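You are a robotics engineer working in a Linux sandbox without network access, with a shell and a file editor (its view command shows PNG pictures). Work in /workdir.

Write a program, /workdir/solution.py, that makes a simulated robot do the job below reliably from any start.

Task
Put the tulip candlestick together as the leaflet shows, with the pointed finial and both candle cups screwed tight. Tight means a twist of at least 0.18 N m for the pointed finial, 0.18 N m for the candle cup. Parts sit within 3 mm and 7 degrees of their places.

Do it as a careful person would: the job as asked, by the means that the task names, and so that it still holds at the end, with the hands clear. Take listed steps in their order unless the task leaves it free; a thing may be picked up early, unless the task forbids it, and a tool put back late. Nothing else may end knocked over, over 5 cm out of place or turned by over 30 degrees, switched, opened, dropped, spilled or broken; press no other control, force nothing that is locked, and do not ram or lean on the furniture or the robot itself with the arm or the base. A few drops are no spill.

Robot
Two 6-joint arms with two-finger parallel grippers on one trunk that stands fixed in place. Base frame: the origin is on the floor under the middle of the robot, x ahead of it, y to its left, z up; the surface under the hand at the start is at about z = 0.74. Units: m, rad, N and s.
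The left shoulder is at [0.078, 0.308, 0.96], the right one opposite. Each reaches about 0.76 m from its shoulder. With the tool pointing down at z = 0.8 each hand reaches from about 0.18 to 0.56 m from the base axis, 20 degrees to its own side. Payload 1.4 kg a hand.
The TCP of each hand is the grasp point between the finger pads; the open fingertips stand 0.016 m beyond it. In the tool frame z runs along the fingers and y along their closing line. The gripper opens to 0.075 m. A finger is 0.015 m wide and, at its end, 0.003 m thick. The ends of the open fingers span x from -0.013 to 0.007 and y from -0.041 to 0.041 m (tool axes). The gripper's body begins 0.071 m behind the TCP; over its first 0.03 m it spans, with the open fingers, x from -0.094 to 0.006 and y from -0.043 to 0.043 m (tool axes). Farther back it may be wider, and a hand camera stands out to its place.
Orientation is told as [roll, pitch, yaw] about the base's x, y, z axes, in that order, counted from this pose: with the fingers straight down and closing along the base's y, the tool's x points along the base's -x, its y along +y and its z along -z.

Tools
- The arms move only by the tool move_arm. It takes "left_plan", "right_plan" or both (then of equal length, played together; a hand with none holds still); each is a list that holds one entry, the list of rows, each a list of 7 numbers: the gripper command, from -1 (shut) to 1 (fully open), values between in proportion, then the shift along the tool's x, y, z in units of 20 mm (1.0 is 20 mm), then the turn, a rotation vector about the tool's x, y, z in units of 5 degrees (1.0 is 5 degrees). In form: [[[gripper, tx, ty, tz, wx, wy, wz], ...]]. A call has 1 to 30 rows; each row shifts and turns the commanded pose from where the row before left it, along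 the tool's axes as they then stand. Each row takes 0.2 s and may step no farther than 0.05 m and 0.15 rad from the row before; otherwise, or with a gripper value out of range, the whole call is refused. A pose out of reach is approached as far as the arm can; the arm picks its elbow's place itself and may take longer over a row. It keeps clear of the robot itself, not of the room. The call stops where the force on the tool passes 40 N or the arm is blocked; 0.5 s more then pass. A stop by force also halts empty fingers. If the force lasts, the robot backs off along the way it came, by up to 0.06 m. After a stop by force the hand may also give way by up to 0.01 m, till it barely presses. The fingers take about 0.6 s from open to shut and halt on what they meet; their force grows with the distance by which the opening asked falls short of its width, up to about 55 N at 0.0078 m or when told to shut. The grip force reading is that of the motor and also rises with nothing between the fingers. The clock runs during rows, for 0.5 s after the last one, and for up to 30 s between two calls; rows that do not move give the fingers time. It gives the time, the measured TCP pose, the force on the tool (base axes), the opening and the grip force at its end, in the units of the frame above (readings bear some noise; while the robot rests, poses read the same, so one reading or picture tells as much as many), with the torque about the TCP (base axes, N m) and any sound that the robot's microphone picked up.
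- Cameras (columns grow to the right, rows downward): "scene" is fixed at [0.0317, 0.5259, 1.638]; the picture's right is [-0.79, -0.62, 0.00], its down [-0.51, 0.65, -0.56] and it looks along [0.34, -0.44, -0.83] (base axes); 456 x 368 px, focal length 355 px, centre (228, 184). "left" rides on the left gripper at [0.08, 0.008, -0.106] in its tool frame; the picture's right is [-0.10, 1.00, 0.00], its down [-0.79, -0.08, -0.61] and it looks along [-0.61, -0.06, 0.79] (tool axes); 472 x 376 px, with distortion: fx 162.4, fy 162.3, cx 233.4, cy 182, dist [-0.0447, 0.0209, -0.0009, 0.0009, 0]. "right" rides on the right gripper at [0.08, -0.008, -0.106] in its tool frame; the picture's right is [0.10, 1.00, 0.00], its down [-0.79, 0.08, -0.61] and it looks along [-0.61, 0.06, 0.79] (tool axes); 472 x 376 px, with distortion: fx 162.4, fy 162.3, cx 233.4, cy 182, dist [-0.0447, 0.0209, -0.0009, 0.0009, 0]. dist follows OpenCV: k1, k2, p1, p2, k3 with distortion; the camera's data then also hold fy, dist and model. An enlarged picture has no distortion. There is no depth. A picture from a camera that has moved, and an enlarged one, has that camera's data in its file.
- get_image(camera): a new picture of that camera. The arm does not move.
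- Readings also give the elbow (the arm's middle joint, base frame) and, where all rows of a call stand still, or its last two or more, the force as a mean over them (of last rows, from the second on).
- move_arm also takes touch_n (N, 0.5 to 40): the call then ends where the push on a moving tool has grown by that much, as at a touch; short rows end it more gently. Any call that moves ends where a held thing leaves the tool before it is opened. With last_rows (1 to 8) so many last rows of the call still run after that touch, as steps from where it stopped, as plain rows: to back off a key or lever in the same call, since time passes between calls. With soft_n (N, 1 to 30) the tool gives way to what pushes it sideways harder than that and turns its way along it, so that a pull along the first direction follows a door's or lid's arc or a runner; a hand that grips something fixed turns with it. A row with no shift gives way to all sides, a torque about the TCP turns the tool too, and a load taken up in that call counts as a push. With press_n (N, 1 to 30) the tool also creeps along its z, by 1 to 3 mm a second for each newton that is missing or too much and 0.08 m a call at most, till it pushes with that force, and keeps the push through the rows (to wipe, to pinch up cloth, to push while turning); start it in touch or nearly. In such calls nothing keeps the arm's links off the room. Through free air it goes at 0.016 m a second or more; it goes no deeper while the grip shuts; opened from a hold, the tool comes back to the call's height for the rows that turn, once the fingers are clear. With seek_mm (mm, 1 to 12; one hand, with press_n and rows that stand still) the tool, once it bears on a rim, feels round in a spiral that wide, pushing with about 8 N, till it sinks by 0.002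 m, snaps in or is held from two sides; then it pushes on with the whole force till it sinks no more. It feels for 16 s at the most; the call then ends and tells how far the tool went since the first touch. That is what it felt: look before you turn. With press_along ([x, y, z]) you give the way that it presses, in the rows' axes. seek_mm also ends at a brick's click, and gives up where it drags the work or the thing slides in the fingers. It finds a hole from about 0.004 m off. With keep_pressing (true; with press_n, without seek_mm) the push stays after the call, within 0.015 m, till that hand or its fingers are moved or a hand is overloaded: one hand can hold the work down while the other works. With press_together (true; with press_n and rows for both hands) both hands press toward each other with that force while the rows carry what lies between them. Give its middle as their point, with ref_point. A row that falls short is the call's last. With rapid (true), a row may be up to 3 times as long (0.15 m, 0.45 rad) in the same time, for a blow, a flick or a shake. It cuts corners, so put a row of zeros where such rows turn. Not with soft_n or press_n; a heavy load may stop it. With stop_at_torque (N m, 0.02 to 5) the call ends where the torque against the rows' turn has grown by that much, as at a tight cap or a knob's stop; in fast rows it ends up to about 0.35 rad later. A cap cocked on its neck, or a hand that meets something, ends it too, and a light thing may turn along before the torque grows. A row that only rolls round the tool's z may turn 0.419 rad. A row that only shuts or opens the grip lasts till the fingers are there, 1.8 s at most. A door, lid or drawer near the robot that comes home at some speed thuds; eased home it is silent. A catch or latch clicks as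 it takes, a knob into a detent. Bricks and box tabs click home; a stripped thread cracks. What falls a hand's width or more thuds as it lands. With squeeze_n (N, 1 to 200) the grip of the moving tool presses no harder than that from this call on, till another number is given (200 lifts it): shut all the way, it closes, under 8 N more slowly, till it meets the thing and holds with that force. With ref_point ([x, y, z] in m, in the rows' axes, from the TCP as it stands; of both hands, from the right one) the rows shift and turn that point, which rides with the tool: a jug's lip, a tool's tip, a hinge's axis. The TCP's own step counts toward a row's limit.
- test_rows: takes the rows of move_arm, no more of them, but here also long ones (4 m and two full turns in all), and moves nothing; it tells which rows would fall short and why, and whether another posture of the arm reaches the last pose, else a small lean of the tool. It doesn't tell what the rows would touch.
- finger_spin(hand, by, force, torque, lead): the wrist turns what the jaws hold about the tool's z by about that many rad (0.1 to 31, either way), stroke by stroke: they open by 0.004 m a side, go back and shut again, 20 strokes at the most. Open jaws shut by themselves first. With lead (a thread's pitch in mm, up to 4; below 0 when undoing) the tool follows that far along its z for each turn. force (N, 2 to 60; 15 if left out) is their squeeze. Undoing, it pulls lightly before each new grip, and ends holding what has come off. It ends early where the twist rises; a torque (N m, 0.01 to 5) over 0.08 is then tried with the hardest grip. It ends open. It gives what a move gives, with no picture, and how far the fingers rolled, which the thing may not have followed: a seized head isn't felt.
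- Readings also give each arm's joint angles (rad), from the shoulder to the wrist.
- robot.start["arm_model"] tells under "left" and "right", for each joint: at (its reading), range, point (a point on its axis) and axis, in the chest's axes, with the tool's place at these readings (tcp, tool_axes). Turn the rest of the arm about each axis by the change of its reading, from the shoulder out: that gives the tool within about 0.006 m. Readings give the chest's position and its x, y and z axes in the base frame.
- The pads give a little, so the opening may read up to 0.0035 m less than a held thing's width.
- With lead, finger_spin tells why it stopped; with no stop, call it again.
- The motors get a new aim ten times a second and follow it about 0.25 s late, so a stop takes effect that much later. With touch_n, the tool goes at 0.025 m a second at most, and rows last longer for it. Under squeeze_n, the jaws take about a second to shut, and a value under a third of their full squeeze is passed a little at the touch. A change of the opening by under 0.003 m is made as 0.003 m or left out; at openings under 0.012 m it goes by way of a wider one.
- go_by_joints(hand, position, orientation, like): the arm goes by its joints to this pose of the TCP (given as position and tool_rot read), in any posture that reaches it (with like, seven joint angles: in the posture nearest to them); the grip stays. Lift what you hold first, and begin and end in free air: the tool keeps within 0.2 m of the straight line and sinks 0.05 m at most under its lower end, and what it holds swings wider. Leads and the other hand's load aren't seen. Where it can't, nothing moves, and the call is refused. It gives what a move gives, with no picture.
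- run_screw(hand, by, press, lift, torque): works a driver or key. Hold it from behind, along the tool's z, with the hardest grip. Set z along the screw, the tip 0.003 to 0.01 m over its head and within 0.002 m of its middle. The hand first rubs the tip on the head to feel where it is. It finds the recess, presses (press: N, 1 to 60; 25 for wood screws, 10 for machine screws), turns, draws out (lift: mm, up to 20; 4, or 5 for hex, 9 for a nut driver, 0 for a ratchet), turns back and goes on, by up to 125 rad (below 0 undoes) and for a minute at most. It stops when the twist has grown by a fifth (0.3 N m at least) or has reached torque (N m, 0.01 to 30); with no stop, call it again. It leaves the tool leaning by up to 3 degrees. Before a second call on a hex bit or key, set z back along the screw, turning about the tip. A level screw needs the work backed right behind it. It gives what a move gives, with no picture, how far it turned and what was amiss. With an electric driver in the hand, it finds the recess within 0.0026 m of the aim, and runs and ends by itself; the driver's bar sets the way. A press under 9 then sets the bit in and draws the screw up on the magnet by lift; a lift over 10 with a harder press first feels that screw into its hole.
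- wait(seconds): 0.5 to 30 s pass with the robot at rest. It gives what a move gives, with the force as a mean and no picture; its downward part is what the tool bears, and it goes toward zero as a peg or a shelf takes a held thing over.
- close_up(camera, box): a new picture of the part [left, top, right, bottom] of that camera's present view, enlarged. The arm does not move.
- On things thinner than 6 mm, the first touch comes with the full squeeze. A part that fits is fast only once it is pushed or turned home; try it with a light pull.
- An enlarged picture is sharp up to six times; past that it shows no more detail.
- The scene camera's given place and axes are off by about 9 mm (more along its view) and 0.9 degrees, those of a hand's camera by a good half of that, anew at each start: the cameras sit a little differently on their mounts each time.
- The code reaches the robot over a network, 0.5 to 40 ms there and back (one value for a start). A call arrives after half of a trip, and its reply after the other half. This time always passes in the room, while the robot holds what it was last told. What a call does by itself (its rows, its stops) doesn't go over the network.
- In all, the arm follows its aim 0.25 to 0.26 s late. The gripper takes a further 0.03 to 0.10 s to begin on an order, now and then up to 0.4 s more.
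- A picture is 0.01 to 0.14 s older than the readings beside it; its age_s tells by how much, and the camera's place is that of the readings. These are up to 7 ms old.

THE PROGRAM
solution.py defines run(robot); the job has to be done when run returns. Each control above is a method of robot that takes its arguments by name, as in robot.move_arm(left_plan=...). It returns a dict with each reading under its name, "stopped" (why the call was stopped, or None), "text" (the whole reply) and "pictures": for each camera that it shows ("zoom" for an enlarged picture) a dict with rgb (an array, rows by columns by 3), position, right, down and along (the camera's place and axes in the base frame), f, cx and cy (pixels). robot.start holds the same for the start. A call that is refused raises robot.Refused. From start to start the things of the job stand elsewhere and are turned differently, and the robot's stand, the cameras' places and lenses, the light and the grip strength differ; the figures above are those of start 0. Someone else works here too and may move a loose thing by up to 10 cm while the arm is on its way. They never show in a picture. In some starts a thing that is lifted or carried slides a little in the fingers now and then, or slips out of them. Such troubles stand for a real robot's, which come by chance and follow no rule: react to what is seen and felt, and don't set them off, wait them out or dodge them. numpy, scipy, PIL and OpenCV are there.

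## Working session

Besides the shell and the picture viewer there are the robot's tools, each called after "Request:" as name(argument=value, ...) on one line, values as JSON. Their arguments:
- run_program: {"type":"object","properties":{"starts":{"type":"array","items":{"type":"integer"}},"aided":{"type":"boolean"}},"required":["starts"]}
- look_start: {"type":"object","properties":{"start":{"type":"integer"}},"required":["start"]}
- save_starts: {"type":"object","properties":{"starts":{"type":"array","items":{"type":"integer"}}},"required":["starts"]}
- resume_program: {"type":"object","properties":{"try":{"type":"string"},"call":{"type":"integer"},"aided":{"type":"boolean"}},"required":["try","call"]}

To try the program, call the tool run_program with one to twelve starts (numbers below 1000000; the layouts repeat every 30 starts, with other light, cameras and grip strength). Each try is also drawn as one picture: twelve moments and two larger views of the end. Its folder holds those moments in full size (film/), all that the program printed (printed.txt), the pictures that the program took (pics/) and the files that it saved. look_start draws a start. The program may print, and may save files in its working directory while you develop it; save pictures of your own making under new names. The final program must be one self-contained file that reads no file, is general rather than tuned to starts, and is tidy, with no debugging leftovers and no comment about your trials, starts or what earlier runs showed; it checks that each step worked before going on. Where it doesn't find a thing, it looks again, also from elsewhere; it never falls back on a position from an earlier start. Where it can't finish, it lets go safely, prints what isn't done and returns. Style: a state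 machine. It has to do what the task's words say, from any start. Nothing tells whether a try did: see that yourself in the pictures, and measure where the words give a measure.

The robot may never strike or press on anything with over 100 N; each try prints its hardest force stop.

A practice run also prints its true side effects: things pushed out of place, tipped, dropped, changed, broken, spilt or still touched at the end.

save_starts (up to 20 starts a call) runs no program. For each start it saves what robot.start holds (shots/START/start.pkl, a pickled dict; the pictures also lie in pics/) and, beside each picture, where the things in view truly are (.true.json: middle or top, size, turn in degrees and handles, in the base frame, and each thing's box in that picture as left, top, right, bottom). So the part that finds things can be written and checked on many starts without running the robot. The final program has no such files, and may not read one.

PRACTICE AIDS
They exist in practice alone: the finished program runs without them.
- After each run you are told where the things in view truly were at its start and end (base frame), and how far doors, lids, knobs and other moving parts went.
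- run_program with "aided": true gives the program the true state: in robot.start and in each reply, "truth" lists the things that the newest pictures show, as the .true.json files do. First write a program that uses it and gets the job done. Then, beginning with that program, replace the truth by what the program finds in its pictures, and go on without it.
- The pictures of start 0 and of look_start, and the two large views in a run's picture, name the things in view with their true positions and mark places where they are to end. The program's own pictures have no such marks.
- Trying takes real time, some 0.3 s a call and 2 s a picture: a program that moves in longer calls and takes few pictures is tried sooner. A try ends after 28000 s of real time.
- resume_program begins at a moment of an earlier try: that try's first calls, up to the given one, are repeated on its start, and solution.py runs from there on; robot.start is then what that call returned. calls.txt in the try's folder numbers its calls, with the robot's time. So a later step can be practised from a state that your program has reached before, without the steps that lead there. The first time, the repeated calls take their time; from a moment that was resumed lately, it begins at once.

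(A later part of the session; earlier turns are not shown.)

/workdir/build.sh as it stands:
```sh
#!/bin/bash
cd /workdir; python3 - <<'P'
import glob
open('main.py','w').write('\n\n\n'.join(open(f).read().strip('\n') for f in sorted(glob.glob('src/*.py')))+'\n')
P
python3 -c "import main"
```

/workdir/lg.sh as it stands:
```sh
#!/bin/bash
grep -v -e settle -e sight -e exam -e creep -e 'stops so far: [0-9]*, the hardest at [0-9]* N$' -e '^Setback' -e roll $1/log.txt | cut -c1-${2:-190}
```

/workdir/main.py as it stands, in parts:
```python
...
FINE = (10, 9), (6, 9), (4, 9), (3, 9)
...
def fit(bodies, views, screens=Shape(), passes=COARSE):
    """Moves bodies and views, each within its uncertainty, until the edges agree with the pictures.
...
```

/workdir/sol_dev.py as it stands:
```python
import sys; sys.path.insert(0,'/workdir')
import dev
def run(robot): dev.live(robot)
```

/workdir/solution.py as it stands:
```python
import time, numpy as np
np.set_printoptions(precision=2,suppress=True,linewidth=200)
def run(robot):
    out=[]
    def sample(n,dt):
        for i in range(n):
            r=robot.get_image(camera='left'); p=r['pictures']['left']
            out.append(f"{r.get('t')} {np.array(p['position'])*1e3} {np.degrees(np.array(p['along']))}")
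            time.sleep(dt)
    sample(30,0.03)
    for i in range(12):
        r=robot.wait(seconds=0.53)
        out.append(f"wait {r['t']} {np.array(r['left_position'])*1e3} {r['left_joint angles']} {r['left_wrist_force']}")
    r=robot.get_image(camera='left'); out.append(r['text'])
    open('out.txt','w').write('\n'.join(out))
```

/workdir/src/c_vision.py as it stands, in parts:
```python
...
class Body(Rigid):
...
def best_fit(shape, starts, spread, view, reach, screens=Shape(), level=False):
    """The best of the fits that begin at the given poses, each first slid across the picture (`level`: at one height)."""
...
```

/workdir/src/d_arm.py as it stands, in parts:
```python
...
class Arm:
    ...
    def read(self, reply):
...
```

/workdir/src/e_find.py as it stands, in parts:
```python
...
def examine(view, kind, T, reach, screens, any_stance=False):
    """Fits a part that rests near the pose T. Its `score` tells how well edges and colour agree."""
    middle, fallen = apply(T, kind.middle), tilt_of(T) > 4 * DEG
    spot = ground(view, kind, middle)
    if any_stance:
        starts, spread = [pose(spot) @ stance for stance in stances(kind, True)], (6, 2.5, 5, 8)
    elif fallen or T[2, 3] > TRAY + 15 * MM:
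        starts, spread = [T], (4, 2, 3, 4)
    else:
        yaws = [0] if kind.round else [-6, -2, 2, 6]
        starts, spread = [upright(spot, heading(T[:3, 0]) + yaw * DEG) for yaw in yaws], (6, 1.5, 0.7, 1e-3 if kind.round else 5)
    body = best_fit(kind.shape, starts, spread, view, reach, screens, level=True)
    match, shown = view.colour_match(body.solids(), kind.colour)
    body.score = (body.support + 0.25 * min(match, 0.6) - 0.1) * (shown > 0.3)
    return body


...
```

```bash
cd /workdir; grep -A14 '^\[960 977s\] == fetch' runs/031_start67/log.txt | cut -c1-200; ls runs/031_start67/ov | grep '^09[67]'; python3 - <<'P'
import cv2,numpy as np,glob
fs=sorted(glob.glob('runs/031_start67/ov/09[67]*exam*'))
ims=[cv2.imread(f) for f in fs]
cv2.imwrite('tmp/a.png',cv2.resize(np.hstack(ims),None,fx=0.6,fy=0.6,interpolation=cv2.INTER_AREA))
P
```

```text
[960 977s] == fetch shade real 2642
[963 982s]   exam shade [ 506.  -326.4  742.5] tilt 1 sup 0.56 score 0.60 n 677 err[-10.3  -8.1  -3.5]
[968 989s]    creep True -0.1 -0.2 -0.2 | -0.3 -0.1 -0.3 | -0.1 0.1 -0.3 | 0.1 0.2 0.5
[970 989s]   exam shade [ 504.5 -325.4  742.3] tilt 0 sup 0.53 score 0.58 n 687 err[-11.5  -7.3  -3.7]
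[974 993s]    creep True 0.6 0.2 0.6 | -0.5 -0.4 -0.0 | -0.1 0.2 0.8 | 5.1 0.1 2.9
[976 993s]   exam shade [ 498.7 -322.2  743.6] tilt 3 sup 0.25 score 0.30 n 594 err[-15.2  -4.4  -2.5]
[976 993s] SETBACK the shade is not where it was [('shade', [523, -206, 792], 0), ('shade', [516, -318, 792], 0)]
Setback: the shade is not where it was
[976 993s] == recover shade real 2675
[981 1002s] == review shade real 2688
[982 1005s] watch left [-148.2  243.9  117.6] q [ 27. -37. 142.  30.  69. -23.]
[983 1008s] watch right [-122.6 -261.4  119.9] q [ 31. -31. 138.  26.  67. -26.]
[987 1008s]   review 19 sup 0.50 n 3683 [342.5  22.7 739.3] yaw 77.2
[987 1008s]   review 1 sup 0.52 n 125 [322.7 -62.  873.4] yaw 77.2
[987 1008s]   review 1 sup 0.43 n 125 [360.3 104.1 875.6] yaw 77.2
0960_meas.jpg
0963_exam_shade.jpg
0970_exam_shade.jpg
0976_exam_shade.jpg
```

View /workdir/tmp/a.png

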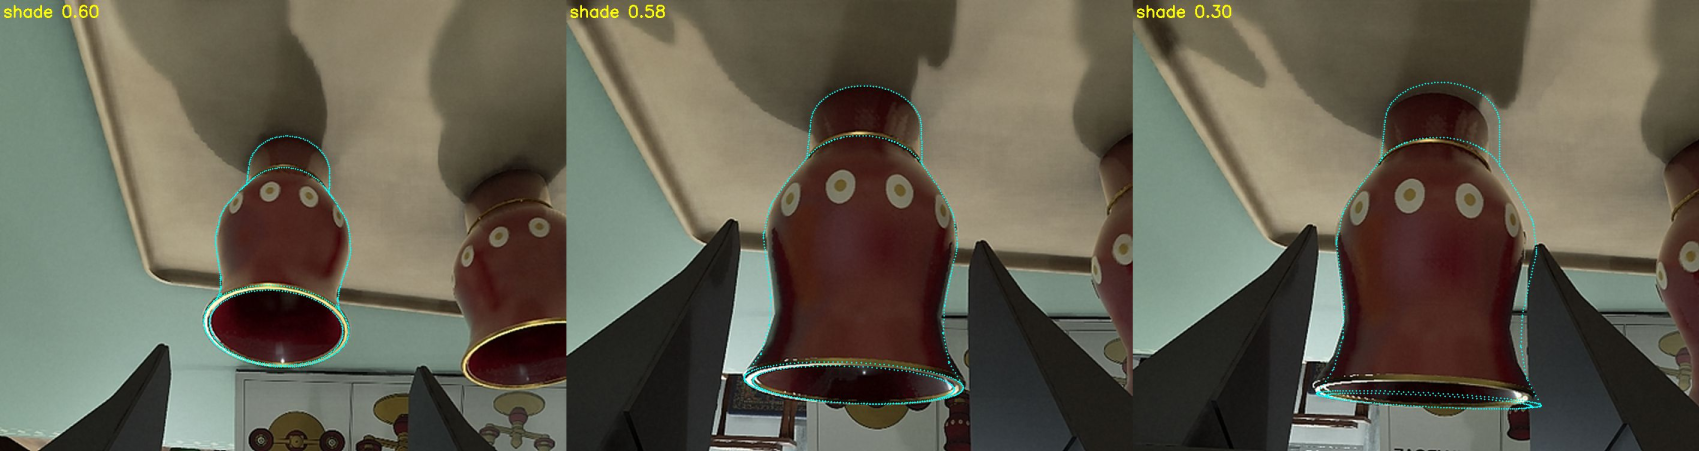

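```bash
cd /workdir; python3 - <<'P'
p='src/e_find.py'; s=open(p).read()
s=s.replace('''    body = best_fit(kind.shape, starts, spread, view, reach, screens, level=True)
''','''    body = best_fit(kind.shape, starts, spread, view, reach, screens, level=True)
    if not any_stance:
        unmoved = fit([Body(kind.shape, T, *spread)], [view], screens, FINE)
        body = unmoved if unmoved.support > body.support + 0.05 else body
''')
open(p,'w').write(s)
P
./build.sh; cp sol_dev.py solution.py
```

```text
(no output)
```

Request:
run_program(starts=[46,48,49,50,51,52,53,54,55,56,57,58], aided=true)

```text
start 46: the program ran to its end; ended at 1248 s after 1216 calls; force stops 0; side effects: none; picture: runs/033_start46/film.png
truly, at the start (base frame, m): candlestick foot middle [0.566, -0.012, 0.8], turned -120.0 degrees; red glass ball middle [0.388, 0.42, 0.767], turned -99.0 degrees; brass collar middle [0.376, 0.342, 0.758], turned -99.0 degrees; candlestick arm middle [0.474, 0.227, 0.764], turned -9.0 degrees; drip dish middle [0.576, 0.39, 0.754], turned -99.0 degrees; short candle middle [0.473, -0.267, 0.778], turned -97.0 degrees; tulip shade middle [0.577, -0.279, 0.792], turned -97.0 degrees; drip dish middle [0.593, 0.303, 0.754], turned -99.0 degrees; short candle middle [0.46, -0.378, 0.778], turned -97.0 degrees; tulip shade middle [0.564, -0.39, 0.792], turned -97.0 degrees; pointed finial middle [0.46, 0.328, 0.768], turned -99.0 degrees; candle cup middle [0.384, -0.257, 0.766], turned -97.0 degrees; candle cup middle [0.37, -0.367, 0.766], turned -97.0 degrees; left candlestick tray middle [0.488, 0.315, 0.747], turned -99.0 degrees; right candlestick tray middle [0.486, -0.325, 0.747], turned -97.0 degrees
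truly, at the end (base frame, m): candlestick foot middle [0.353, -0.023, 0.8], turned -113.0 degrees; red glass ball middle [0.353, -0.022, 0.789], turned -166.0 degrees; brass collar middle [0.354, -0.023, 0.822], turned -156.0 degrees; candlestick arm middle [0.353, -0.023, 0.852], turned -114.0 degrees; drip dish middle [0.318, -0.101, 0.856], turned -153.0 degrees; tulip shade middle [0.318, -0.099, 0.921], turned -59.0 degrees; drip dish middle [0.389, 0.055, 0.856], turned -139.0 degrees; tulip shade middle [0.389, 0.054, 0.921], turned -25.0 degrees; pointed finial middle [0.353, -0.023, 0.87], turned -164.0 degrees; candle cup middle [0.318, -0.1, 0.876], turned -71.0 degrees; candle cup middle [0.388, 0.055, 0.876], turned -40.0 degrees; left candlestick tray middle [0.488, 0.315, 0.747], turned -99.0 degrees; right candlestick tray middle [0.486, -0.325, 0.747], turned -97.0 degrees; yellow t-shirt middle [0.501, -0.609, 0.773], its own corners (two of the hem, then the upper outer ends) [[0.437, -0.604, 0.741], [0.475, -0.614, 0.741], [0.526, -0.702, 0.741], [0.451, -0.53, 0.741]], the middle of its top edge [0.598, -0.625, 0.741], 22% lying open
Setback: the right arm cannot reach that far
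Setback: the shade has to be taken anew
The candlestick is complete.
[1216 1248s] END real 3385

start 48: the program ran to its end; ended at 1129 s after 1128 calls; force stops 0; side effects: none; picture: runs/033_start48/film.png
truly, at the start (base frame, m): candlestick foot middle [0.586, 0.051, 0.8], turned -116.0 degrees; red glass ball middle [0.376, 0.482, 0.767], turned -89.0 degrees; brass collar middle [0.378, 0.403, 0.758], turned -89.0 degrees; candlestick arm middle [0.496, 0.309, 0.764], turned 1.0 degrees; drip dish middle [0.566, 0.487, 0.754], turned -89.0 degrees; short candle middle [0.428, -0.229, 0.778], turned -89.0 degrees; tulip shade middle [0.533, -0.228, 0.792], turned -89.0 degrees; drip dish middle [0.598, 0.404, 0.754], turned -89.0 degrees; short candle middle [0.429, -0.341, 0.778], turned -89.0 degrees; tulip shade middle [0.534, -0.34, 0.792], turned -89.0 degrees; pointed finial middle [0.463, 0.406, 0.768], turned -89.0 degrees; candle cup middle [0.338, -0.23, 0.766], turned -89.0 degrees; candle cup middle [0.339, -0.342, 0.766], turned -89.0 degrees; left candlestick tray middle [0.493, 0.397, 0.747], turned -89.0 degrees; yellow t-shirt middle [0.501, -0.559, 0.773], its own corners (two of the hem, then the upper outer ends) [[0.437, -0.554, 0.741], [0.475, -0.564, 0.741], [0.526, -0.652, 0.741], [0.451, -0.48, 0.741]], the middle of its top edge [0.598, -0.575, 0.741], 22% lying open; right candlestick tray middle [0.449, -0.285, 0.747], turned -89.0 degrees
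truly, at the end (base frame, m): candlestick foot middle [0.343, 0.021, 0.8], turned -98.0 degrees; red glass ball middle [0.343, 0.021, 0.789], turned -162.0 degrees; brass collar middle [0.343, 0.021, 0.822], turned -152.0 degrees; candlestick arm middle [0.343, 0.021, 0.852], turned -98.0 degrees; drip dish middle [0.332, -0.064, 0.856], turned -162.0 degrees; tulip shade middle [0.355, 0.105, 0.921], turned -47.0 degrees; drip dish middle [0.356, 0.105, 0.856], turned -136.0 degrees; tulip shade middle [0.331, -0.063, 0.921], turned -42.0 degrees; pointed finial middle [0.343, 0.021, 0.87], turned -164.0 degrees; candle cup middle [0.355, 0.105, 0.876], turned -52.0 degrees; candle cup middle [0.331, -0.063, 0.876], turned -38.0 degrees; right candlestick tray middle [0.449, -0.285, 0.747], turned -89.0 degrees; left candlestick tray middle [0.493, 0.397, 0.747], turned -89.0 degrees; yellow t-shirt middle [0.501, -0.559, 0.773], its own corners (two of the hem, then the upper outer ends) [[0.437, -0.554, 0.741], [0.475, -0.564, 0.741], [0.526, -0.652, 0.741], [0.451, -0.48, 0.741]], the middle of its top edge [0.598, -0.575, 0.741], 22% lying open
The candlestick is complete.
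[1128 1129s] END real 3153

start 49: the program ran to its end; ended at 1157 s after 1164 calls; force stops 0; side effects: none; picture: runs/033_start49/film.png
truly, at the start (base frame, m): candlestick foot middle [0.532, 0.08, 0.8], turned -95.0 degrees; red glass ball middle [0.339, 0.429, 0.767], turned -80.0 degrees; brass collar middle [0.352, 0.351, 0.758], turned -80.0 degrees; candlestick arm middle [0.482, 0.274, 0.764], turned 10.0 degrees; drip dish middle [0.526, 0.46, 0.754], turned -80.0 degrees; short candle middle [0.467, -0.204, 0.778], turned -90.0 degrees; tulip shade middle [0.572, -0.205, 0.792], turned -90.0 degrees; drip dish middle [0.57, 0.383, 0.754], turned -80.0 degrees; short candle middle [0.467, -0.316, 0.778], turned -90.0 degrees; tulip shade middle [0.572, -0.316, 0.792], turned -90.0 degrees; pointed finial middle [0.436, 0.365, 0.768], turned -80.0 degrees; candle cup middle [0.377, -0.203, 0.766], turned -90.0 degrees; candle cup middle [0.377, -0.315, 0.766], turned -90.0 degrees; yellow t-shirt middle [0.501, -0.559, 0.773], its own corners (two of the hem, then the upper outer ends) [[0.437, -0.554, 0.741], [0.475, -0.564, 0.741], [0.526, -0.652, 0.741], [0.451, -0.48, 0.741]], the middle of its top edge [0.598, -0.575, 0.741], 22% lying open; right candlestick tray middle [0.487, -0.26, 0.747], turned -90.0 degrees; left candlestick tray middle [0.467, 0.361, 0.747], turned -80.0 degrees
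truly, at the end (base frame, m): candlestick foot middle [0.351, 0.024, 0.8], turned -90.0 degrees; red glass ball middle [0.351, 0.024, 0.789], turned -149.0 degrees; brass collar middle [0.351, 0.025, 0.822], turned -135.0 degrees; candlestick arm middle [0.351, 0.025, 0.852], turned -90.0 degrees; drip dish middle [0.352, -0.061, 0.856], turned -130.0 degrees; tulip shade middle [0.351, -0.061, 0.921], turned -61.0 degrees; drip dish middle [0.35, 0.11, 0.856], turned -123.0 degrees; tulip shade middle [0.35, 0.11, 0.921], turned -33.0 degrees; pointed finial middle [0.351, 0.024, 0.87], turned -145.0 degrees; candle cup middle [0.351, -0.06, 0.876], turned -69.0 degrees; candle cup middle [0.35, 0.11, 0.876], turned -36.0 degrees; right candlestick tray middle [0.487, -0.26, 0.747], turned -90.0 degrees; left candlestick tray middle [0.467, 0.361, 0.747], turned -80.0 degrees; yellow t-shirt middle [0.501, -0.559, 0.773], its own corners (two of the hem, then the upper outer ends) [[0.437, -0.554, 0.741], [0.475, -0.564, 0.741], [0.526, -0.652, 0.741], [0.451, -0.48, 0.741]], the middle of its top edge [0.598, -0.575, 0.741], 22% lying open
The candlestick is complete.
[1164 1157s] END real 3193

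start 50: the program ran to its end; ended at 1176 s after 1188 calls; force stops 0; side effects: none; picture: runs/033_start50/film.png
truly, at the start (base frame, m): candlestick foot middle [0.586, 0.051, 0.8], turned -109.0 degrees; red glass ball middle [0.367, 0.457, 0.767], turned -99.0 degrees; brass collar middle [0.355, 0.378, 0.758], turned -99.0 degrees; candlestick arm middle [0.454, 0.265, 0.764], turned -9.0 degrees; drip dish middle [0.555, 0.428, 0.754], turned -99.0 degrees; short candle middle [0.433, -0.212, 0.778], turned -88.0 degrees; tulip shade middle [0.538, -0.209, 0.792], turned -88.0 degrees; drip dish middle [0.572, 0.341, 0.754], turned -99.0 degrees; short candle middle [0.437, -0.324, 0.778], turned -88.0 degrees; tulip shade middle [0.542, -0.321, 0.792], turned -88.0 degrees; pointed finial middle [0.439, 0.366, 0.768], turned -99.0 degrees; candle cup middle [0.344, -0.215, 0.766], turned -88.0 degrees; candle cup middle [0.347, -0.326, 0.766], turned -88.0 degrees; left candlestick tray middle [0.468, 0.352, 0.747], turned -99.0 degrees; yellow t-shirt middle [0.501, -0.559, 0.773], its own corners (two of the hem, then the upper outer ends) [[0.437, -0.554, 0.741], [0.475, -0.564, 0.741], [0.526, -0.652, 0.741], [0.451, -0.48, 0.741]], the middle of its top edge [0.598, -0.575, 0.741], 22% lying open; right candlestick tray middle [0.455, -0.267, 0.747], turned -88.0 degrees
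truly, at the end (base frame, m): candlestick foot middle [0.35, 0.011, 0.8], turned -82.0 degrees; red glass ball middle [0.35, 0.011, 0.789], turned -175.0 degrees; brass collar middle [0.35, 0.011, 0.822], turned -160.0 degrees; candlestick arm middle [0.35, 0.011, 0.852], turned -85.0 degrees; drip dish middle [0.357, -0.074, 0.856], turned 152.0 degrees; tulip shade middle [0.343, 0.096, 0.921], turned -46.0 degrees; drip dish middle [0.344, 0.096, 0.856], turned -141.0 degrees; tulip shade middle [0.356, -0.073, 0.921], turned -48.0 degrees; pointed finial middle [0.35, 0.011, 0.87], turned -169.0 degrees; candle cup middle [0.343, 0.096, 0.876], turned -54.0 degrees; candle cup middle [0.357, -0.074, 0.876], turned -52.0 degrees; right candlestick tray middle [0.455, -0.267, 0.747], turned -88.0 degrees; left candlestick tray middle [0.468, 0.352, 0.747], turned -99.0 degrees; yellow t-shirt middle [0.501, -0.559, 0.773], its own corners (two of the hem, then the upper outer ends) [[0.437, -0.554, 0.741], [0.475, -0.564, 0.741], [0.526, -0.652, 0.741], [0.451, -0.48, 0.741]], the middle of its top edge [0.598, -0.575, 0.741], 22% lying open
The candlestick is complete.
[1188 1176s] END real 3237

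start 51: the program ran to its end; ended at 1141 s after 1165 calls; force stops 0; side effects: none; picture: runs/033_start51/film.png
truly, at the start (base frame, m): candlestick foot middle [0.573, 0.047, 0.8], turned -82.0 degrees; red glass ball middle [0.372, 0.433, 0.767], turned -81.0 degrees; brass collar middle [0.384, 0.354, 0.758], turned -81.0 degrees; candlestick arm middle [0.513, 0.276, 0.764], turned 9.0 degrees; drip dish middle [0.56, 0.462, 0.754], turned -81.0 degrees; short candle middle [0.433, -0.202, 0.778], turned -90.0 degrees; tulip shade middle [0.538, -0.203, 0.792], turned -90.0 degrees; drip dish middle [0.602, 0.384, 0.754], turned -81.0 degrees; short candle middle [0.432, -0.314, 0.778], turned -90.0 degrees; tulip shade middle [0.537, -0.314, 0.792], turned -90.0 degrees; pointed finial middle [0.468, 0.367, 0.768], turned -81.0 degrees; candle cup middle [0.343, -0.202, 0.766], turned -90.0 degrees; candle cup middle [0.342, -0.313, 0.766], turned -90.0 degrees; left candlestick tray middle [0.499, 0.363, 0.747], turned -81.0 degrees; yellow t-shirt middle [0.501, -0.559, 0.773], its own corners (two of the hem, then the upper outer ends) [[0.437, -0.554, 0.741], [0.475, -0.564, 0.741], [0.526, -0.652, 0.741], [0.451, -0.48, 0.741]], the middle of its top edge [0.598, -0.575, 0.741], 22% lying open; right candlestick tray middle [0.453, -0.258, 0.747], turned -90.0 degrees
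truly, at the end (base frame, m): candlestick foot middle [0.348, 0.017, 0.8], turned -97.0 degrees; red glass ball middle [0.348, 0.017, 0.789], turned -153.0 degrees; brass collar middle [0.349, 0.016, 0.822], turned -137.0 degrees; candlestick arm middle [0.348, 0.016, 0.852], turned -98.0 degrees; drip dish middle [0.336, -0.068, 0.856], turned -154.0 degrees; tulip shade middle [0.361, 0.101, 0.921], turned -50.0 degrees; drip dish middle [0.361, 0.1, 0.856], turned -126.0 degrees; short candle middle [0.336, -0.068, 0.907], turned -48.0 degrees; tulip shade middle [0.336, -0.068, 0.921], turned -49.0 degrees; pointed finial middle [0.348, 0.017, 0.87], turned -151.0 degrees; candle cup middle [0.36, 0.1, 0.876], turned -52.0 degrees; candle cup middle [0.336, -0.068, 0.876], turned -55.0 degrees; right candlestick tray middle [0.453, -0.258, 0.747], turned -90.0 degrees; left candlestick tray middle [0.499, 0.363, 0.747], turned -81.0 degrees; yellow t-shirt middle [0.501, -0.559, 0.773], its own corners (two of the hem, then the upper outer ends) [[0.437, -0.554, 0.741], [0.475, -0.564, 0.741], [0.526, -0.652, 0.741], [0.451, -0.48, 0.741]], the middle of its top edge [0.598, -0.575, 0.741], 22% lying open
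The candlestick is complete.
[1165 1141s] END real 3159

start 52: the program ran to its end; ended at 1193 s after 1167 calls; force stops 0; side effects: none; picture: runs/033_start52/film.png
truly, at the start (base frame, m): candlestick foot middle [0.537, 0.059, 0.8], turned -113.0 degrees; red glass ball middle [0.291, 0.43, 0.767], turned -81.0 degrees; brass collar middle [0.303, 0.352, 0.758], turned -81.0 degrees; candlestick arm middle [0.432, 0.273, 0.764], turned 9.0 degrees; drip dish middle [0.479, 0.459, 0.754], turned -81.0 degrees; short candle middle [0.384, -0.222, 0.778], turned -86.0 degrees; tulip shade middle [0.489, -0.214, 0.792], turned -86.0 degrees; drip dish middle [0.521, 0.381, 0.754], turned -81.0 degrees; short candle middle [0.393, -0.333, 0.778], turned -86.0 degrees; tulip shade middle [0.498, -0.325, 0.792], turned -86.0 degrees; pointed finial middle [0.387, 0.365, 0.768], turned -81.0 degrees; candle cup middle [0.294, -0.229, 0.766], turned -86.0 degrees; candle cup middle [0.303, -0.34, 0.766], turned -86.0 degrees; right candlestick tray middle [0.408, -0.276, 0.747], turned -86.0 degrees; left candlestick tray middle [0.418, 0.36, 0.747], turned -81.0 degrees; yellow t-shirt middle [0.451, -0.559, 0.773], its own corners (two of the hem, then the upper outer ends) [[0.387, -0.554, 0.741], [0.425, -0.564, 0.741], [0.476, -0.652, 0.741], [0.401, -0.48, 0.741]], the middle of its top edge [0.548, -0.575, 0.741], 22% lying open
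truly, at the end (base frame, m): candlestick foot middle [0.347, 0.012, 0.8], turned -102.0 degrees; red glass ball middle [0.347, 0.011, 0.789], turned -156.0 degrees; brass collar middle [0.347, 0.012, 0.822], turned -147.0 degrees; candlestick arm middle [0.346, 0.012, 0.852], turned -101.0 degrees; drip dish middle [0.329, -0.072, 0.856], turned -139.0 degrees; tulip shade middle [0.363, 0.096, 0.921], turned -46.0 degrees; drip dish middle [0.363, 0.095, 0.856], turned -133.0 degrees; tulip shade middle [0.33, -0.072, 0.921], turned -40.0 degrees; pointed finial middle [0.347, 0.012, 0.87], turned -156.0 degrees; candle cup middle [0.363, 0.096, 0.876], turned 60.0 degrees; candle cup middle [0.33, -0.071, 0.876], turned -41.0 degrees; right candlestick tray middle [0.408, -0.276, 0.747], turned -86.0 degrees; left candlestick tray middle [0.418, 0.36, 0.747], turned -81.0 degrees; yellow t-shirt middle [0.451, -0.559, 0.773], its own corners (two of the hem, then the upper outer ends) [[0.387, -0.554, 0.741], [0.425, -0.564, 0.741], [0.476, -0.652, 0.741], [0.401, -0.48, 0.741]], the middle of its top edge [0.548, -0.575, 0.741], 22% lying open
Setback: the right arm was stopped: stopped in row 1 (left hand): the 
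The candlestick is complete.
[1167 1192s] END real 3302

start 53: the program ran to its end; ended at 1216 s after 1188 calls; force stops 0; side effects: none; picture: runs/033_start53/film.png
truly, at the start (base frame, m): candlestick foot middle [0.548, 0.064, 0.8], turned -85.0 degrees; red glass ball middle [0.348, 0.479, 0.767], turned -89.0 degrees; brass collar middle [0.35, 0.4, 0.758], turned -89.0 degrees; candlestick arm middle [0.467, 0.305, 0.764], turned 1.0 degrees; drip dish middle [0.538, 0.483, 0.754], turned -89.0 degrees; short candle middle [0.445, -0.214, 0.778], turned -84.0 degrees; tulip shade middle [0.549, -0.203, 0.792], turned -84.0 degrees; drip dish middle [0.57, 0.4, 0.754], turned -89.0 degrees; short candle middle [0.456, -0.325, 0.778], turned -84.0 degrees; tulip shade middle [0.561, -0.314, 0.792], turned -84.0 degrees; pointed finial middle [0.435, 0.402, 0.768], turned -89.0 degrees; candle cup middle [0.355, -0.223, 0.766], turned -84.0 degrees; candle cup middle [0.367, -0.334, 0.766], turned -84.0 degrees; right candlestick tray middle [0.47, -0.267, 0.747], turned -84.0 degrees; left candlestick tray middle [0.465, 0.393, 0.747], turned -89.0 degrees; yellow t-shirt middle [0.501, -0.559, 0.773], its own corners (two of the hem, then the upper outer ends) [[0.437, -0.554, 0.741], [0.475, -0.564, 0.741], [0.526, -0.652, 0.741], [0.451, -0.48, 0.741]], the middle of its top edge [0.598, -0.575, 0.741], 22% lying open
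truly, at the end (base frame, m): candlestick foot middle [0.348, 0.017, 0.8], turned -94.0 degrees; red glass ball middle [0.348, 0.017, 0.789], turned -168.0 degrees; brass collar middle [0.348, 0.017, 0.822], turned -154.0 degrees; candlestick arm middle [0.348, 0.017, 0.852], turned -95.0 degrees; drip dish middle [0.341, -0.068, 0.856], turned -160.0 degrees; tulip shade middle [0.356, 0.102, 0.921], turned -43.0 degrees; drip dish middle [0.356, 0.102, 0.856], turned -136.0 degrees; short candle middle [0.34, -0.068, 0.907], turned -40.0 degrees; tulip shade middle [0.34, -0.067, 0.921], turned -42.0 degrees; pointed finial middle [0.348, 0.017, 0.87], turned -166.0 degrees; candle cup middle [0.355, 0.102, 0.876], turned -53.0 degrees; candle cup middle [0.34, -0.068, 0.876], turned -40.0 degrees; right candlestick tray middle [0.47, -0.267, 0.747], turned -84.0 degrees; left candlestick tray middle [0.465, 0.393, 0.747], turned -89.0 degrees; yellow t-shirt middle [0.501, -0.559, 0.773], its own corners (two of the hem, then the upper outer ends) [[0.437, -0.554, 0.741], [0.475, -0.564, 0.741], [0.526, -0.652, 0.741], [0.451, -0.48, 0.741]], the middle of its top edge [0.598, -0.575, 0.741], 22% lying open
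Setback: the left arm was stopped: stopped in row 5 (left hand): the h
The candlestick is complete.
[1188 1216s] END real 3378

start 54: the program ran to its end; ended at 1168 s after 1160 calls; force stops 0; side effects: none; picture: runs/033_start54/film.png
truly, at the start (base frame, m): candlestick foot middle [0.53, 0.02, 0.8], turned -122.0 degrees; red glass ball middle [0.324, 0.421, 0.767], turned -92.0 degrees; brass collar middle [0.321, 0.342, 0.758], turned -92.0 degrees; candlestick arm middle [0.432, 0.24, 0.764], turned -2.0 degrees; drip dish middle [0.514, 0.413, 0.754], turned -92.0 degrees; short candle middle [0.408, -0.26, 0.778], turned -92.0 degrees; tulip shade middle [0.513, -0.264, 0.792], turned -92.0 degrees; drip dish middle [0.541, 0.328, 0.754], turned -92.0 degrees; short candle middle [0.404, -0.372, 0.778], turned -92.0 degrees; tulip shade middle [0.509, -0.375, 0.792], turned -92.0 degrees; pointed finial middle [0.406, 0.338, 0.768], turned -92.0 degrees; candle cup middle [0.318, -0.257, 0.766], turned -92.0 degrees; candle cup middle [0.314, -0.368, 0.766], turned -92.0 degrees; left candlestick tray middle [0.436, 0.328, 0.747], turned -92.0 degrees; right candlestick tray middle [0.426, -0.316, 0.747], turned -92.0 degrees
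truly, at the end (base frame, m): candlestick foot middle [0.364, 0.021, 0.8], turned -102.0 degrees; red glass ball middle [0.364, 0.021, 0.789], turned -172.0 degrees; brass collar middle [0.364, 0.021, 0.822], turned -150.0 degrees; candlestick arm middle [0.364, 0.02, 0.852], turned -104.0 degrees; drip dish middle [0.344, -0.063, 0.856], turned 179.0 degrees; short candle middle [0.344, -0.062, 0.907], turned -56.0 degrees; tulip shade middle [0.343, -0.063, 0.921], turned -54.0 degrees; drip dish middle [0.384, 0.102, 0.856], turned -130.0 degrees; tulip shade middle [0.385, 0.104, 0.921], turned -30.0 degrees; pointed finial middle [0.364, 0.021, 0.87], turned -156.0 degrees; candle cup middle [0.344, -0.062, 0.876], turned -65.0 degrees; candle cup middle [0.384, 0.103, 0.876], turned -19.0 degrees; right candlestick tray middle [0.426, -0.316, 0.747], turned -92.0 degrees; left candlestick tray middle [0.436, 0.328, 0.747], turned -92.0 degrees; yellow t-shirt middle [0.451, -0.609, 0.773], its own corners (two of the hem, then the upper outer ends) [[0.387, -0.604, 0.741], [0.425, -0.614, 0.741], [0.476, -0.702, 0.741], [0.401, -0.53, 0.741]], the middle of its top edge [0.548, -0.625, 0.741], 22% lying open
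Setback: the ball is not where it was
The candlestick is complete.
[1160 1168s] END real 3385

start 55: the program ran to its end; ended at 1202 s after 1193 calls; force stops 0; side effects: none; picture: runs/033_start55/film.png
truly, at the start (base frame, m): candlestick foot middle [0.556, 0.083, 0.8], turned -94.0 degrees; red glass ball middle [0.36, 0.476, 0.767], turned -84.0 degrees; brass collar middle [0.369, 0.398, 0.758], turned -84.0 degrees; candlestick arm middle [0.494, 0.313, 0.764], turned 6.0 degrees; drip dish middle [0.549, 0.497, 0.754], turned -84.0 degrees; short candle middle [0.431, -0.225, 0.778], turned -90.0 degrees; tulip shade middle [0.536, -0.225, 0.792], turned -90.0 degrees; drip dish middle [0.588, 0.418, 0.754], turned -84.0 degrees; short candle middle [0.431, -0.337, 0.778], turned -90.0 degrees; tulip shade middle [0.536, -0.336, 0.792], turned -90.0 degrees; pointed finial middle [0.453, 0.407, 0.768], turned -84.0 degrees; candle cup middle [0.341, -0.225, 0.766], turned -90.0 degrees; candle cup middle [0.341, -0.337, 0.766], turned -90.0 degrees; left candlestick tray middle [0.484, 0.401, 0.747], turned -84.0 degrees; right candlestick tray middle [0.451, -0.281, 0.747], turned -90.0 degrees
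truly, at the end (base frame, m): candlestick foot middle [0.339, 0.016, 0.8], turned -91.0 degrees; red glass ball middle [0.34, 0.016, 0.789], turned -161.0 degrees; brass collar middle [0.34, 0.016, 0.822], turned -153.0 degrees; candlestick arm middle [0.34, 0.015, 0.852], turned -90.0 degrees; drip dish middle [0.34, -0.07, 0.856], turned -159.0 degrees; tulip shade middle [0.339, 0.101, 0.921], turned -45.0 degrees; drip dish middle [0.34, 0.1, 0.856], turned -133.0 degrees; tulip shade middle [0.34, -0.07, 0.921], turned -41.0 degrees; pointed finial middle [0.339, 0.016, 0.87], turned -156.0 degrees; candle cup middle [0.339, 0.1, 0.876], turned -54.0 degrees; candle cup middle [0.34, -0.07, 0.876], turned -41.0 degrees; right candlestick tray middle [0.451, -0.281, 0.747], turned -90.0 degrees; left candlestick tray middle [0.484, 0.401, 0.747], turned -84.0 degrees; yellow t-shirt middle [0.501, -0.559, 0.773], its own corners (two of the hem, then the upper outer ends) [[0.437, -0.554, 0.741], [0.475, -0.564, 0.741], [0.526, -0.652, 0.741], [0.451, -0.48, 0.741]], the middle of its top edge [0.598, -0.575, 0.741], 22% lying open
The candlestick is complete.
[1193 1202s] END real 3434

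start 56: the program ran to its end; ended at 1167 s after 1161 calls; force stops 0; side effects: none; picture: runs/033_start56/film.png
truly, at the start (base frame, m): candlestick foot middle [0.595, 0.036, 0.8], turned -110.0 degrees; red glass ball middle [0.36, 0.421, 0.767], turned -97.0 degrees; brass collar middle [0.35, 0.343, 0.758], turned -97.0 degrees; candlestick arm middle [0.452, 0.232, 0.764], turned -7.0 degrees; drip dish middle [0.548, 0.398, 0.754], turned -97.0 degrees; short candle middle [0.427, -0.253, 0.778], turned -92.0 degrees; tulip shade middle [0.532, -0.256, 0.792], turned -92.0 degrees; drip dish middle [0.568, 0.311, 0.754], turned -97.0 degrees; short candle middle [0.424, -0.365, 0.778], turned -92.0 degrees; tulip shade middle [0.529, -0.368, 0.792], turned -92.0 degrees; pointed finial middle [0.434, 0.332, 0.768], turned -97.0 degrees; candle cup middle [0.337, -0.251, 0.766], turned -92.0 degrees; candle cup middle [0.334, -0.362, 0.766], turned -92.0 degrees; right candlestick tray middle [0.445, -0.309, 0.747], turned -92.0 degrees; left candlestick tray middle [0.463, 0.32, 0.747], turned -97.0 degrees
truly, at the end (base frame, m): candlestick foot middle [0.34, 0.022, 0.8], turned -83.0 degrees; red glass ball middle [0.34, 0.022, 0.789], turned -164.0 degrees; brass collar middle [0.34, 0.022, 0.822], turned -151.0 degrees; candlestick arm middle [0.34, 0.022, 0.852], turned -83.0 degrees; drip dish middle [0.351, -0.063, 0.856], turned -180.0 degrees; tulip shade middle [0.35, -0.062, 0.921], turned -58.0 degrees; drip dish middle [0.33, 0.107, 0.856], turned -135.0 degrees; tulip shade middle [0.331, 0.107, 0.921], turned -29.0 degrees; pointed finial middle [0.34, 0.022, 0.87], turned -161.0 degrees; candle cup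 middle [0.35, -0.062, 0.876], turned -69.0 degrees; candle cup middle [0.33, 0.107, 0.876], turned -22.0 degrees; right candlestick tray middle [0.445, -0.309, 0.747], turned -92.0 degrees; left candlestick tray middle [0.463, 0.319, 0.747], turned -97.0 degrees; yellow t-shirt middle [0.501, -0.609, 0.773], its own corners (two of the hem, then the upper outer ends) [[0.437, -0.604, 0.741], [0.475, -0.614, 0.741], [0.526, -0.702, 0.741], [0.451, -0.53, 0.741]], the middle of its top edge [0.598, -0.625, 0.741], 22% lying open
The candlestick is complete.
[1161 1167s] END real 3483

start 57: the program ran to its end; ended at 1131 s after 1155 calls; force stops 0; side effects: none; picture: runs/033_start57/film.png
truly, at the start (base frame, m): candlestick foot middle [0.574, 0.077, 0.8], turned -77.0 degrees; red glass ball middle [0.398, 0.455, 0.767], turned -99.0 degrees; brass collar middle [0.385, 0.377, 0.758], turned -99.0 degrees; candlestick arm middle [0.484, 0.262, 0.764], turned -9.0 degrees; drip dish middle [0.585, 0.425, 0.754], turned -99.0 degrees; short candle middle [0.447, -0.204, 0.778], turned -97.0 degrees; tulip shade middle [0.551, -0.217, 0.792], turned -97.0 degrees; drip dish middle [0.602, 0.338, 0.754], turned -99.0 degrees; short candle middle [0.433, -0.315, 0.778], turned -97.0 degrees; tulip shade middle [0.537, -0.328, 0.792], turned -97.0 degrees; pointed finial middle [0.469, 0.363, 0.768], turned -99.0 degrees; candle cup middle [0.358, -0.192, 0.766], turned -97.0 degrees; candle cup middle [0.344, -0.303, 0.766], turned -97.0 degrees; left candlestick tray middle [0.497, 0.35, 0.747], turned -99.0 degrees; yellow t-shirt middle [0.501, -0.559, 0.773], its own corners (two of the hem, then the upper outer ends) [[0.437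, -0.554, 0.741], [0.475, -0.564, 0.741], [0.526, -0.652, 0.741], [0.451, -0.48, 0.741]], the middle of its top edge [0.598, -0.575, 0.741], 22% lying open; right candlestick tray middle [0.46, -0.262, 0.747], turned -97.0 degrees
truly, at the end (base frame, m): candlestick foot middle [0.341, 0.015, 0.8], turned -91.0 degrees; red glass ball middle [0.342, 0.015, 0.789], turned -171.0 degrees; brass collar middle [0.342, 0.016, 0.822], turned -157.0 degrees; candlestick arm middle [0.341, 0.015, 0.852], turned -91.0 degrees; drip dish middle [0.339, -0.07, 0.856], turned 173.0 degrees; tulip shade middle [0.339, -0.07, 0.921], turned -67.0 degrees; drip dish middle [0.343, 0.099, 0.856], turned -139.0 degrees; tulip shade middle [0.344, 0.101, 0.921], turned -39.0 degrees; pointed finial middle [0.341, 0.015, 0.87], turned -168.0 degrees; candle cup middle [0.339, -0.07, 0.876], turned -85.0 degrees; candle cup middle [0.343, 0.1, 0.876], turned -51.0 degrees; right candlestick tray middle [0.46, -0.262, 0.747], turned -97.0 degrees; left candlestick tray middle [0.497, 0.35, 0.747], turned -99.0 degrees; yellow t-shirt middle [0.501, -0.559, 0.773], its own corners (two of the hem, then the upper outer ends) [[0.437, -0.554, 0.741], [0.475, -0.564, 0.741], [0.526, -0.652, 0.741], [0.451, -0.48, 0.741]], the middle of its top edge [0.598, -0.575, 0.741], 22% lying open
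The candlestick is complete.
[1155 1131s] END real 3373

start 58: the program ran to its end; ended at 1182 s after 1162 calls; force stops 0; side effects: none; picture: runs/033_start58/film.png
truly, at the start (base frame, m): candlestick foot middle [0.51, 0.044, 0.8], turned -69.0 degrees; red glass ball middle [0.298, 0.457, 0.767], turned -86.0 degrees; brass collar middle [0.304, 0.379, 0.758], turned -86.0 degrees; candlestick arm middle [0.425, 0.289, 0.764], turned 4.0 degrees; drip dish middle [0.488, 0.471, 0.754], turned -86.0 degrees; short candle middle [0.418, -0.217, 0.778], turned -92.0 degrees; tulip shade middle [0.523, -0.221, 0.792], turned -92.0 degrees; drip dish middle [0.523, 0.39, 0.754], turned -86.0 degrees; short candle middle [0.414, -0.329, 0.778], turned -92.0 degrees; tulip shade middle [0.519, -0.333, 0.792], turned -92.0 degrees; pointed finial middle [0.388, 0.385, 0.768], turned -86.0 degrees; candle cup middle [0.328, -0.214, 0.766], turned -92.0 degrees; candle cup middle [0.324, -0.325, 0.766], turned -92.0 degrees; left candlestick tray middle [0.419, 0.377, 0.747], turned -86.0 degrees; right candlestick tray middle [0.436, -0.274, 0.747], turned -92.0 degrees
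truly, at the end (base frame, m): candlestick foot middle [0.35, 0.018, 0.8], turned -77.0 degrees; red glass ball middle [0.35, 0.018, 0.789], turned -164.0 degrees; brass collar middle [0.35, 0.017, 0.822], turned -151.0 degrees; candlestick arm middle [0.35, 0.017, 0.852], turned -78.0 degrees; drip dish middle [0.367, -0.066, 0.856], turned -178.0 degrees; short candle middle [0.368, -0.066, 0.907], turned -67.0 degrees; tulip shade middle [0.368, -0.065, 0.921], turned -64.0 degrees; drip dish middle [0.331, 0.1, 0.856], turned -133.0 degrees; tulip shade middle [0.332, 0.101, 0.921], turned -31.0 degrees; pointed finial middle [0.35, 0.018, 0.87], turned -153.0 degrees; candle cup middle [0.368, -0.066, 0.876], turned -70.0 degrees; candle cup middle [0.331, 0.1, 0.876], turned -23.0 degrees; right candlestick tray middle [0.436, -0.274, 0.747], turned -92.0 degrees; left candlestick tray middle [0.419, 0.377, 0.747], turned -86.0 degrees; yellow t-shirt middle [0.451, -0.559, 0.773], its own corners (two of the hem, then the upper outer ends) [[0.387, -0.554, 0.741], [0.425, -0.564, 0.741], [0.476, -0.652, 0.741], [0.401, -0.48, 0.741]], the middle of its top edge [0.548, -0.575, 0.741], 22% lying open
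Setback: the shade has to be taken anew
The candlestick is complete.
[1162 1182s] END real 3531
```

```bash
cd /workdir; cat solution.py | head -5; ls runs | tail -13 | tr '\n' ' '; echo; for i in 46 52; do echo "#### $i"; ./lg.sh runs/033_start$i 240 | grep -B7 -A9 SETBACK; done
```

```text
import sys; sys.path.insert(0,'/workdir')
import dev
def run(robot): dev.live(robot)
032_start46 033_start46 033_start48 033_start49 033_start50 033_start51 033_start52 033_start53 033_start54 033_start55 033_start56 033_start57 033_start58 
#### 46
[1022 1042s] == step_done candle real 2870
[1022 1042s] == next_step shade real 2870
[1022 1042s] == fetch shade real 2870
[1041 1062s] took shade gap 57.4 miss [-0.  -0.4  0.1] pitch 20 load [0.1 0.  3.9] lean 21
[1042 1064s] == place shade real 2913
[1044 1066s] watch left [-225.5  172.3  116.7] q [ 42. -44. 138.  31.  93.   3.]
[1050 1074s]   meas [-2.9 -6.5 81.1] lean0.8 sup 0.55/0.51 dp [-1.  -1.4  1.6] w [-1.6  0.3  5.3] true[-1.6 -5.7 80. ] tilt1 foot[353. -23.]y-113.0
[1052 1077s] SETBACK the right arm cannot reach that far [('shade', [577, -279, 792], 0), ('shade', [388, 57, 1012], 1)]
[1052 1077s] == recover shade real 2959
[1053 1079s] == place shade real 2966
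[1053 1079s] SETBACK the shade has to be taken anew [('shade', [577, -279, 792], 0), ('shade', [388, 57, 1012], 1)]
[1053 1079s] == put_down shade real 2966
[1068 1100s] == recover shade real 3024
[1075 1110s] == review shade real 3040
[1077 1114s] watch left [-128.4  257.5  116.4] q [ 31. -32. 140.  22.  66. -22.]
[1079 1118s] watch right [ -73.  -281.4  115.8] q [ 10. -17. 130.  40.  48. -52.]
[1083 1118s]   review 19 sup 0.50 n 3555 [341.4 -17.1 739.8] yaw 66.5
[1083 1118s]   review 1 sup 0.55 n 125 [308.1 -95.4 875. ] yaw 66.5
[1083 1118s]   review 1 sup 0.51 n 114 [375.9  60.6 875. ] yaw 66.5
[1083 1118s] == next_step shade real 3059
#### 52
[273 213s]   meas [ 0.5 -1.1 -0.5] lean0.5 sup 0.55/0.54 dp [ 0.1 -2.1  0.1] w [-0.4 -3.7  2.6] true[ 0. -1.  0.] tilt0 foot[347.  12.]y-102.0
[273 213s] == step_done ball real 507
[273 213s] == next_step collar real 507
[273 213s] == fetch collar real 507
[291 232s] took collar gap 31.5 miss [ 0.2 -0.3  1.3] pitch 12 load [-0.2 -0.   6.7] lean 13
[292 234s] == place collar real 557
[293 234s] TEXT stopped in row 1 (left hand): the held thing left the tool; the commanded pose is now the measured one
[293 234s] SETBACK the right arm was stopped: stopped in row 1 (left hand): the held thing left the tool; the commanded pose is now the measured one [('collar', [298, 351, 758], 0)]
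[293 234s] == recover collar real 559
[301 247s] == review collar real 583
[303 251s] watch right [-131.2 -255.9  117.4] q [ 27. -31. 141.  28.  64. -23.]
[305 255s] watch left [-141.1  250.8  115.4] q [ 25. -39. 142.  30.  63. -23.]
[309 255s]   review 4 sup 0.59 n 1598 [339.3  15.3 739.6] yaw 77.8
[309 255s]   review 1 sup 0.57 n 410 [339.9  14.7 767.6] yaw 77.8
[315 255s]   meas [10.2  3.1 10.7] lean9.2 sup 0.11/0.48 dp [ 3.2 -3.2  0.1] w [-0.3 -6.1  0.1] true[-49. 339. -64.] tilt0 foot[347.  12.]y-102.0
[315 255s] == next_step collar real 609
[315 255s] == search collar real 609
```

```bash
cd /workdir; for i in 53 54 58; do echo "#### $i"; ./lg.sh runs/033_start$i 240 | grep -B6 -A9 SETBACK; done
```

```text
#### 53
[254 204s]   meas [ 0.7  0.4 -0.3] lean0.5 sup 0.51/0.51 dp [1.1 0.1 0.7] w [-1.  -1.4  2.6] true[1. 0. 0.] tilt0 foot[347.  18.]y-94.0
[254 204s] == step_done ball real 493
[254 204s] == next_step collar real 493
[254 204s] == fetch collar real 493
[271 222s] took collar gap 30.4 miss [-0.5  1.   0.5] pitch 12 load [ 0.5 -0.   7.5] lean 12
[272 224s] TEXT stopped in row 5 (left hand): the held thing left the tool; the commanded pose is now the measured one
[272 224s] SETBACK the left arm was stopped: stopped in row 5 (left hand): the held thing left the tool; the commanded pose is now the measured one [('collar', [343, 397, 758], 0)]
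[272 224s] == recover collar real 545
[280 237s] == review collar real 569
[282 241s] watch right [-131.9 -258.7  119.1] q [ 29. -29. 138.  27.  66. -20.]
[284 245s] watch left [-144.3  250.7  117.9] q [ 20. -39. 141.  33.  60. -27.]
[288 245s]   review 4 sup 0.52 n 1582 [344.8  18.3 740. ] yaw 86.4
[288 245s]   review 1 sup 0.51 n 400 [345.3  18.  767.9] yaw 86.4
[294 245s]   meas [ 6.1  0.8 56. ] lean6.8 sup 0.15/0.51 dp [ 1.2 -0.8 -0.3] w [ 0.5 -3.7  0.4] true[ -4. 379. -64.] tilt0 foot[347.  18.]y-94.0
[294 245s] == next_step collar real 593
[294 245s] == search collar real 593
#### 54
[208 159s] loose [('collar', 306, 346), ('dish', 527, 329), ('ball', 310, 424), ('dish', 502, 415), ('finial', 390, 341), ('arm', 415, 243), ('cup', 299, -264), ('cup', 296, -376), ('shade', 493, -269), ('candle', 386, -377), ('shade', 491,
[214 164s] loose [('collar', 306, 346), ('dish', 527, 329), ('ball', 310, 424), ('dish', 502, 415), ('finial', 390, 341), ('arm', 415, 243), ('cup', 299, -264), ('cup', 296, -376), ('shade', 493, -269), ('candle', 386, -377), ('shade', 491,
[220 168s] loose [('collar', 306, 346), ('dish', 527, 329), ('ball', 310, 424), ('dish', 502, 415), ('finial', 390, 341), ('arm', 415, 243), ('cup', 299, -264), ('cup', 296, -376), ('shade', 493, -269), ('candle', 386, -377), ('shade', 491,
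[220 168s] == move_foot ball real 394
[220 168s] == next_step ball real 394
[220 168s] == fetch ball real 394
[224 173s] SETBACK the ball is not where it was [('ball', [393, 429, 767], 0)]
[224 173s] == recover ball real 403
[229 179s] == review ball real 411
[231 183s] watch right [-131.  -258.1  117.8] q [ 29. -32. 138.  26.  65. -20.]
[233 187s] watch left [-148.1  245.6  117.6] q [ 23. -38. 141.  29.  63. -26.]
[237 187s]   review 3 sup 0.56 n 1364 [349.2  17.2 739.6] yaw 79.3
[243 187s]   meas [  4.5   0.3 102. ] lean8.0 sup 0.10/0.47 dp [ 2.5 -1.2 -0.2] w [ 1.1 -3.1  0. ] true[ 29. 408. -22.] tilt0 foot[364.  21.]y-102.0
[243 187s] == next_step ball real 429
[243 187s] == search ball real 429
[251 196s] loose [('collar', 306, 346), ('dish', 527, 329), ('dish', 502, 415), ('finial', 390, 341), ('arm', 415, 243), ('cup', 299, -264), ('cup', 296, -376), ('shade', 493, -269), ('candle', 386, -377), ('shade', 491, -380), ('candle', 3
#### 58
[970 982s]   meas [ 0.3  0.1 -0.2] lean0.3 sup 0.65/0.48 dp [ 0.9 -0.1  0.7] w [-0.7 -2.6 -1.2] true[0.3 0.1 0. ] tilt0 foot[350.  18.]y-77.0
[970 982s] == step_done candle real 3006
[970 982s] == next_step shade real 3006
[970 982s] == fetch shade real 3006
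[990 1004s] took shade gap 57.8 miss [0.6 0.4 0.7] pitch 20 load [-0.6  0.   3.3] lean 19
[991 1006s] == place shade real 3055
[991 1006s] SETBACK the shade has to be taken anew [('shade', [523, -221, 792], 0), ('shade', [513, -333, 813], 2)]
[991 1006s] == put_down shade real 3055
[1007 1025s] == recover shade real 3119
[1014 1035s] == review shade real 3132
[1016 1039s] watch left [-146.4  247.   117.3] q [ 26. -36. 143.  29.  67. -17.]
[1018 1043s] watch right [-122.4 -261.8  118.8] q [ 31. -28. 137.  24.  67. -26.]
[1022 1043s]   review 19 sup 0.53 n 3878 [343.7  20.7 739.5] yaw 103.0
[1022 1043s]   review 1 sup 0.51 n 125 [362.6 -62.7 874.8] yaw 103.0
[1022 1043s]   review 1 sup 0.52 n 125 [324.  103.3 874.9] yaw 103.0
[1022 1043s] == next_step shade real 3151
```

```bash
cd /workdir; cat runs/03[13]_start*/log.txt | grep TEXT | sed 's/^\[[0-9]* [0-9]*s\] //; s/[0-9.]\+/N/g' | cut -c1-210 | sort | uniq -c | sort -rn | head -20; echo; for d in runs/033_start*; do echo -n "$d "; awk '/== screw/{k=1; s=""} /roll/{s=s" "$6} /== step_done/{if(k){n=split(s,a," "); printf("[%d: %s %s %s %s] ", n, a[n-3],a[n-2],a[n-1],a[n])}; k=0}' $d/log.txt; echo; done
```

```text
     36 TEXT stopped in row N (left hand): the torque grew by the amount asked; the commanded pose is now the measured one
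     21 TEXT stopped in row N (right hand): the torque grew by the amount asked; the commanded pose is now the measured one
      2 TEXT stopped in row N (left hand): the held thing left the tool; the commanded pose is now the measured one
      1 TEXT right hand out of reach, approached as far as the arm can: row N (row N: joint N at its end (N is at the shoulder); short by N m and N rad)
      1 TEXT left hand out of reach, approached as far as the arm can: row N (row N: the arm would meet the robot's body; short by N m and N rad)

runs/033_start46 [16: 0.29 0.34 0.39 -0.31] [12: 0.27 0.32 0.4 -0.2] [13: 0.29 0.32 0.38 -0.23] 
runs/033_start48 [14: -0.11 0.25 0.49 -0.05] [16: 0.3 0.31 0.39 -0.2] [15: 0.32 0.28 0.52 -0.2] 
runs/033_start49 [14: -0.12 0.18 0.38 -0.02] [15: 0.35 0.36 0.46 -0.24] [16: 0.35 0.34 0.42 -0.3] 
runs/033_start50 [14: -0.11 0.28 0.41 -0.11] [15: 0.28 0.31 0.42 -0.31] [12: 0.21 0.29 0.41 -0.11] 
runs/033_start51 [15: 0.22 0.29 0.5 -0.19] [18: 0.29 0.29 0.38 -0.07] [12: 0.29 0.3 0.44 -0.31] 
runs/033_start52 [16: 0.3 0.34 0.38 -0.28] [11: -0.07 0.19 0.39 -0.07] [13: 0.26 0.28 0.39 -0.17] 
runs/033_start53 [15: 0.24 0.37 0.49 -0.23] [14: 0.35 0.33 0.43 -0.25] [14: 0.29 0.3 0.43 -0.24] 
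runs/033_start54 [15: 0.12 0.29 0.4 -0.15] [19: 0.31 0.32 0.44 -0.15] [12: 0.17 0.27 0.45 -0.22] 
runs/033_start55 [17: 0.35 0.35 0.44 -0.36] [17: 0.34 0.36 0.41 -0.26] [14: 0.24 0.34 0.42 -0.29] 
runs/033_start56 [15: 0.23 0.32 0.4 -0.18] [16: 0.29 0.32 0.38 -0.19] [15: 0.29 0.33 0.38 -0.26] 
runs/033_start57 [15: 0.19 0.36 0.4 -0.16] [13: 0.31 0.3 0.42 -0.24] [13: 0.3 0.32 0.38 -0.32] 
runs/033_start58 [18: 0.33 0.31 0.42 -0.29] [18: 0.32 0.37 0.39 -0.17] [16: 0.27 0.29 0.38 -0.21] 
```

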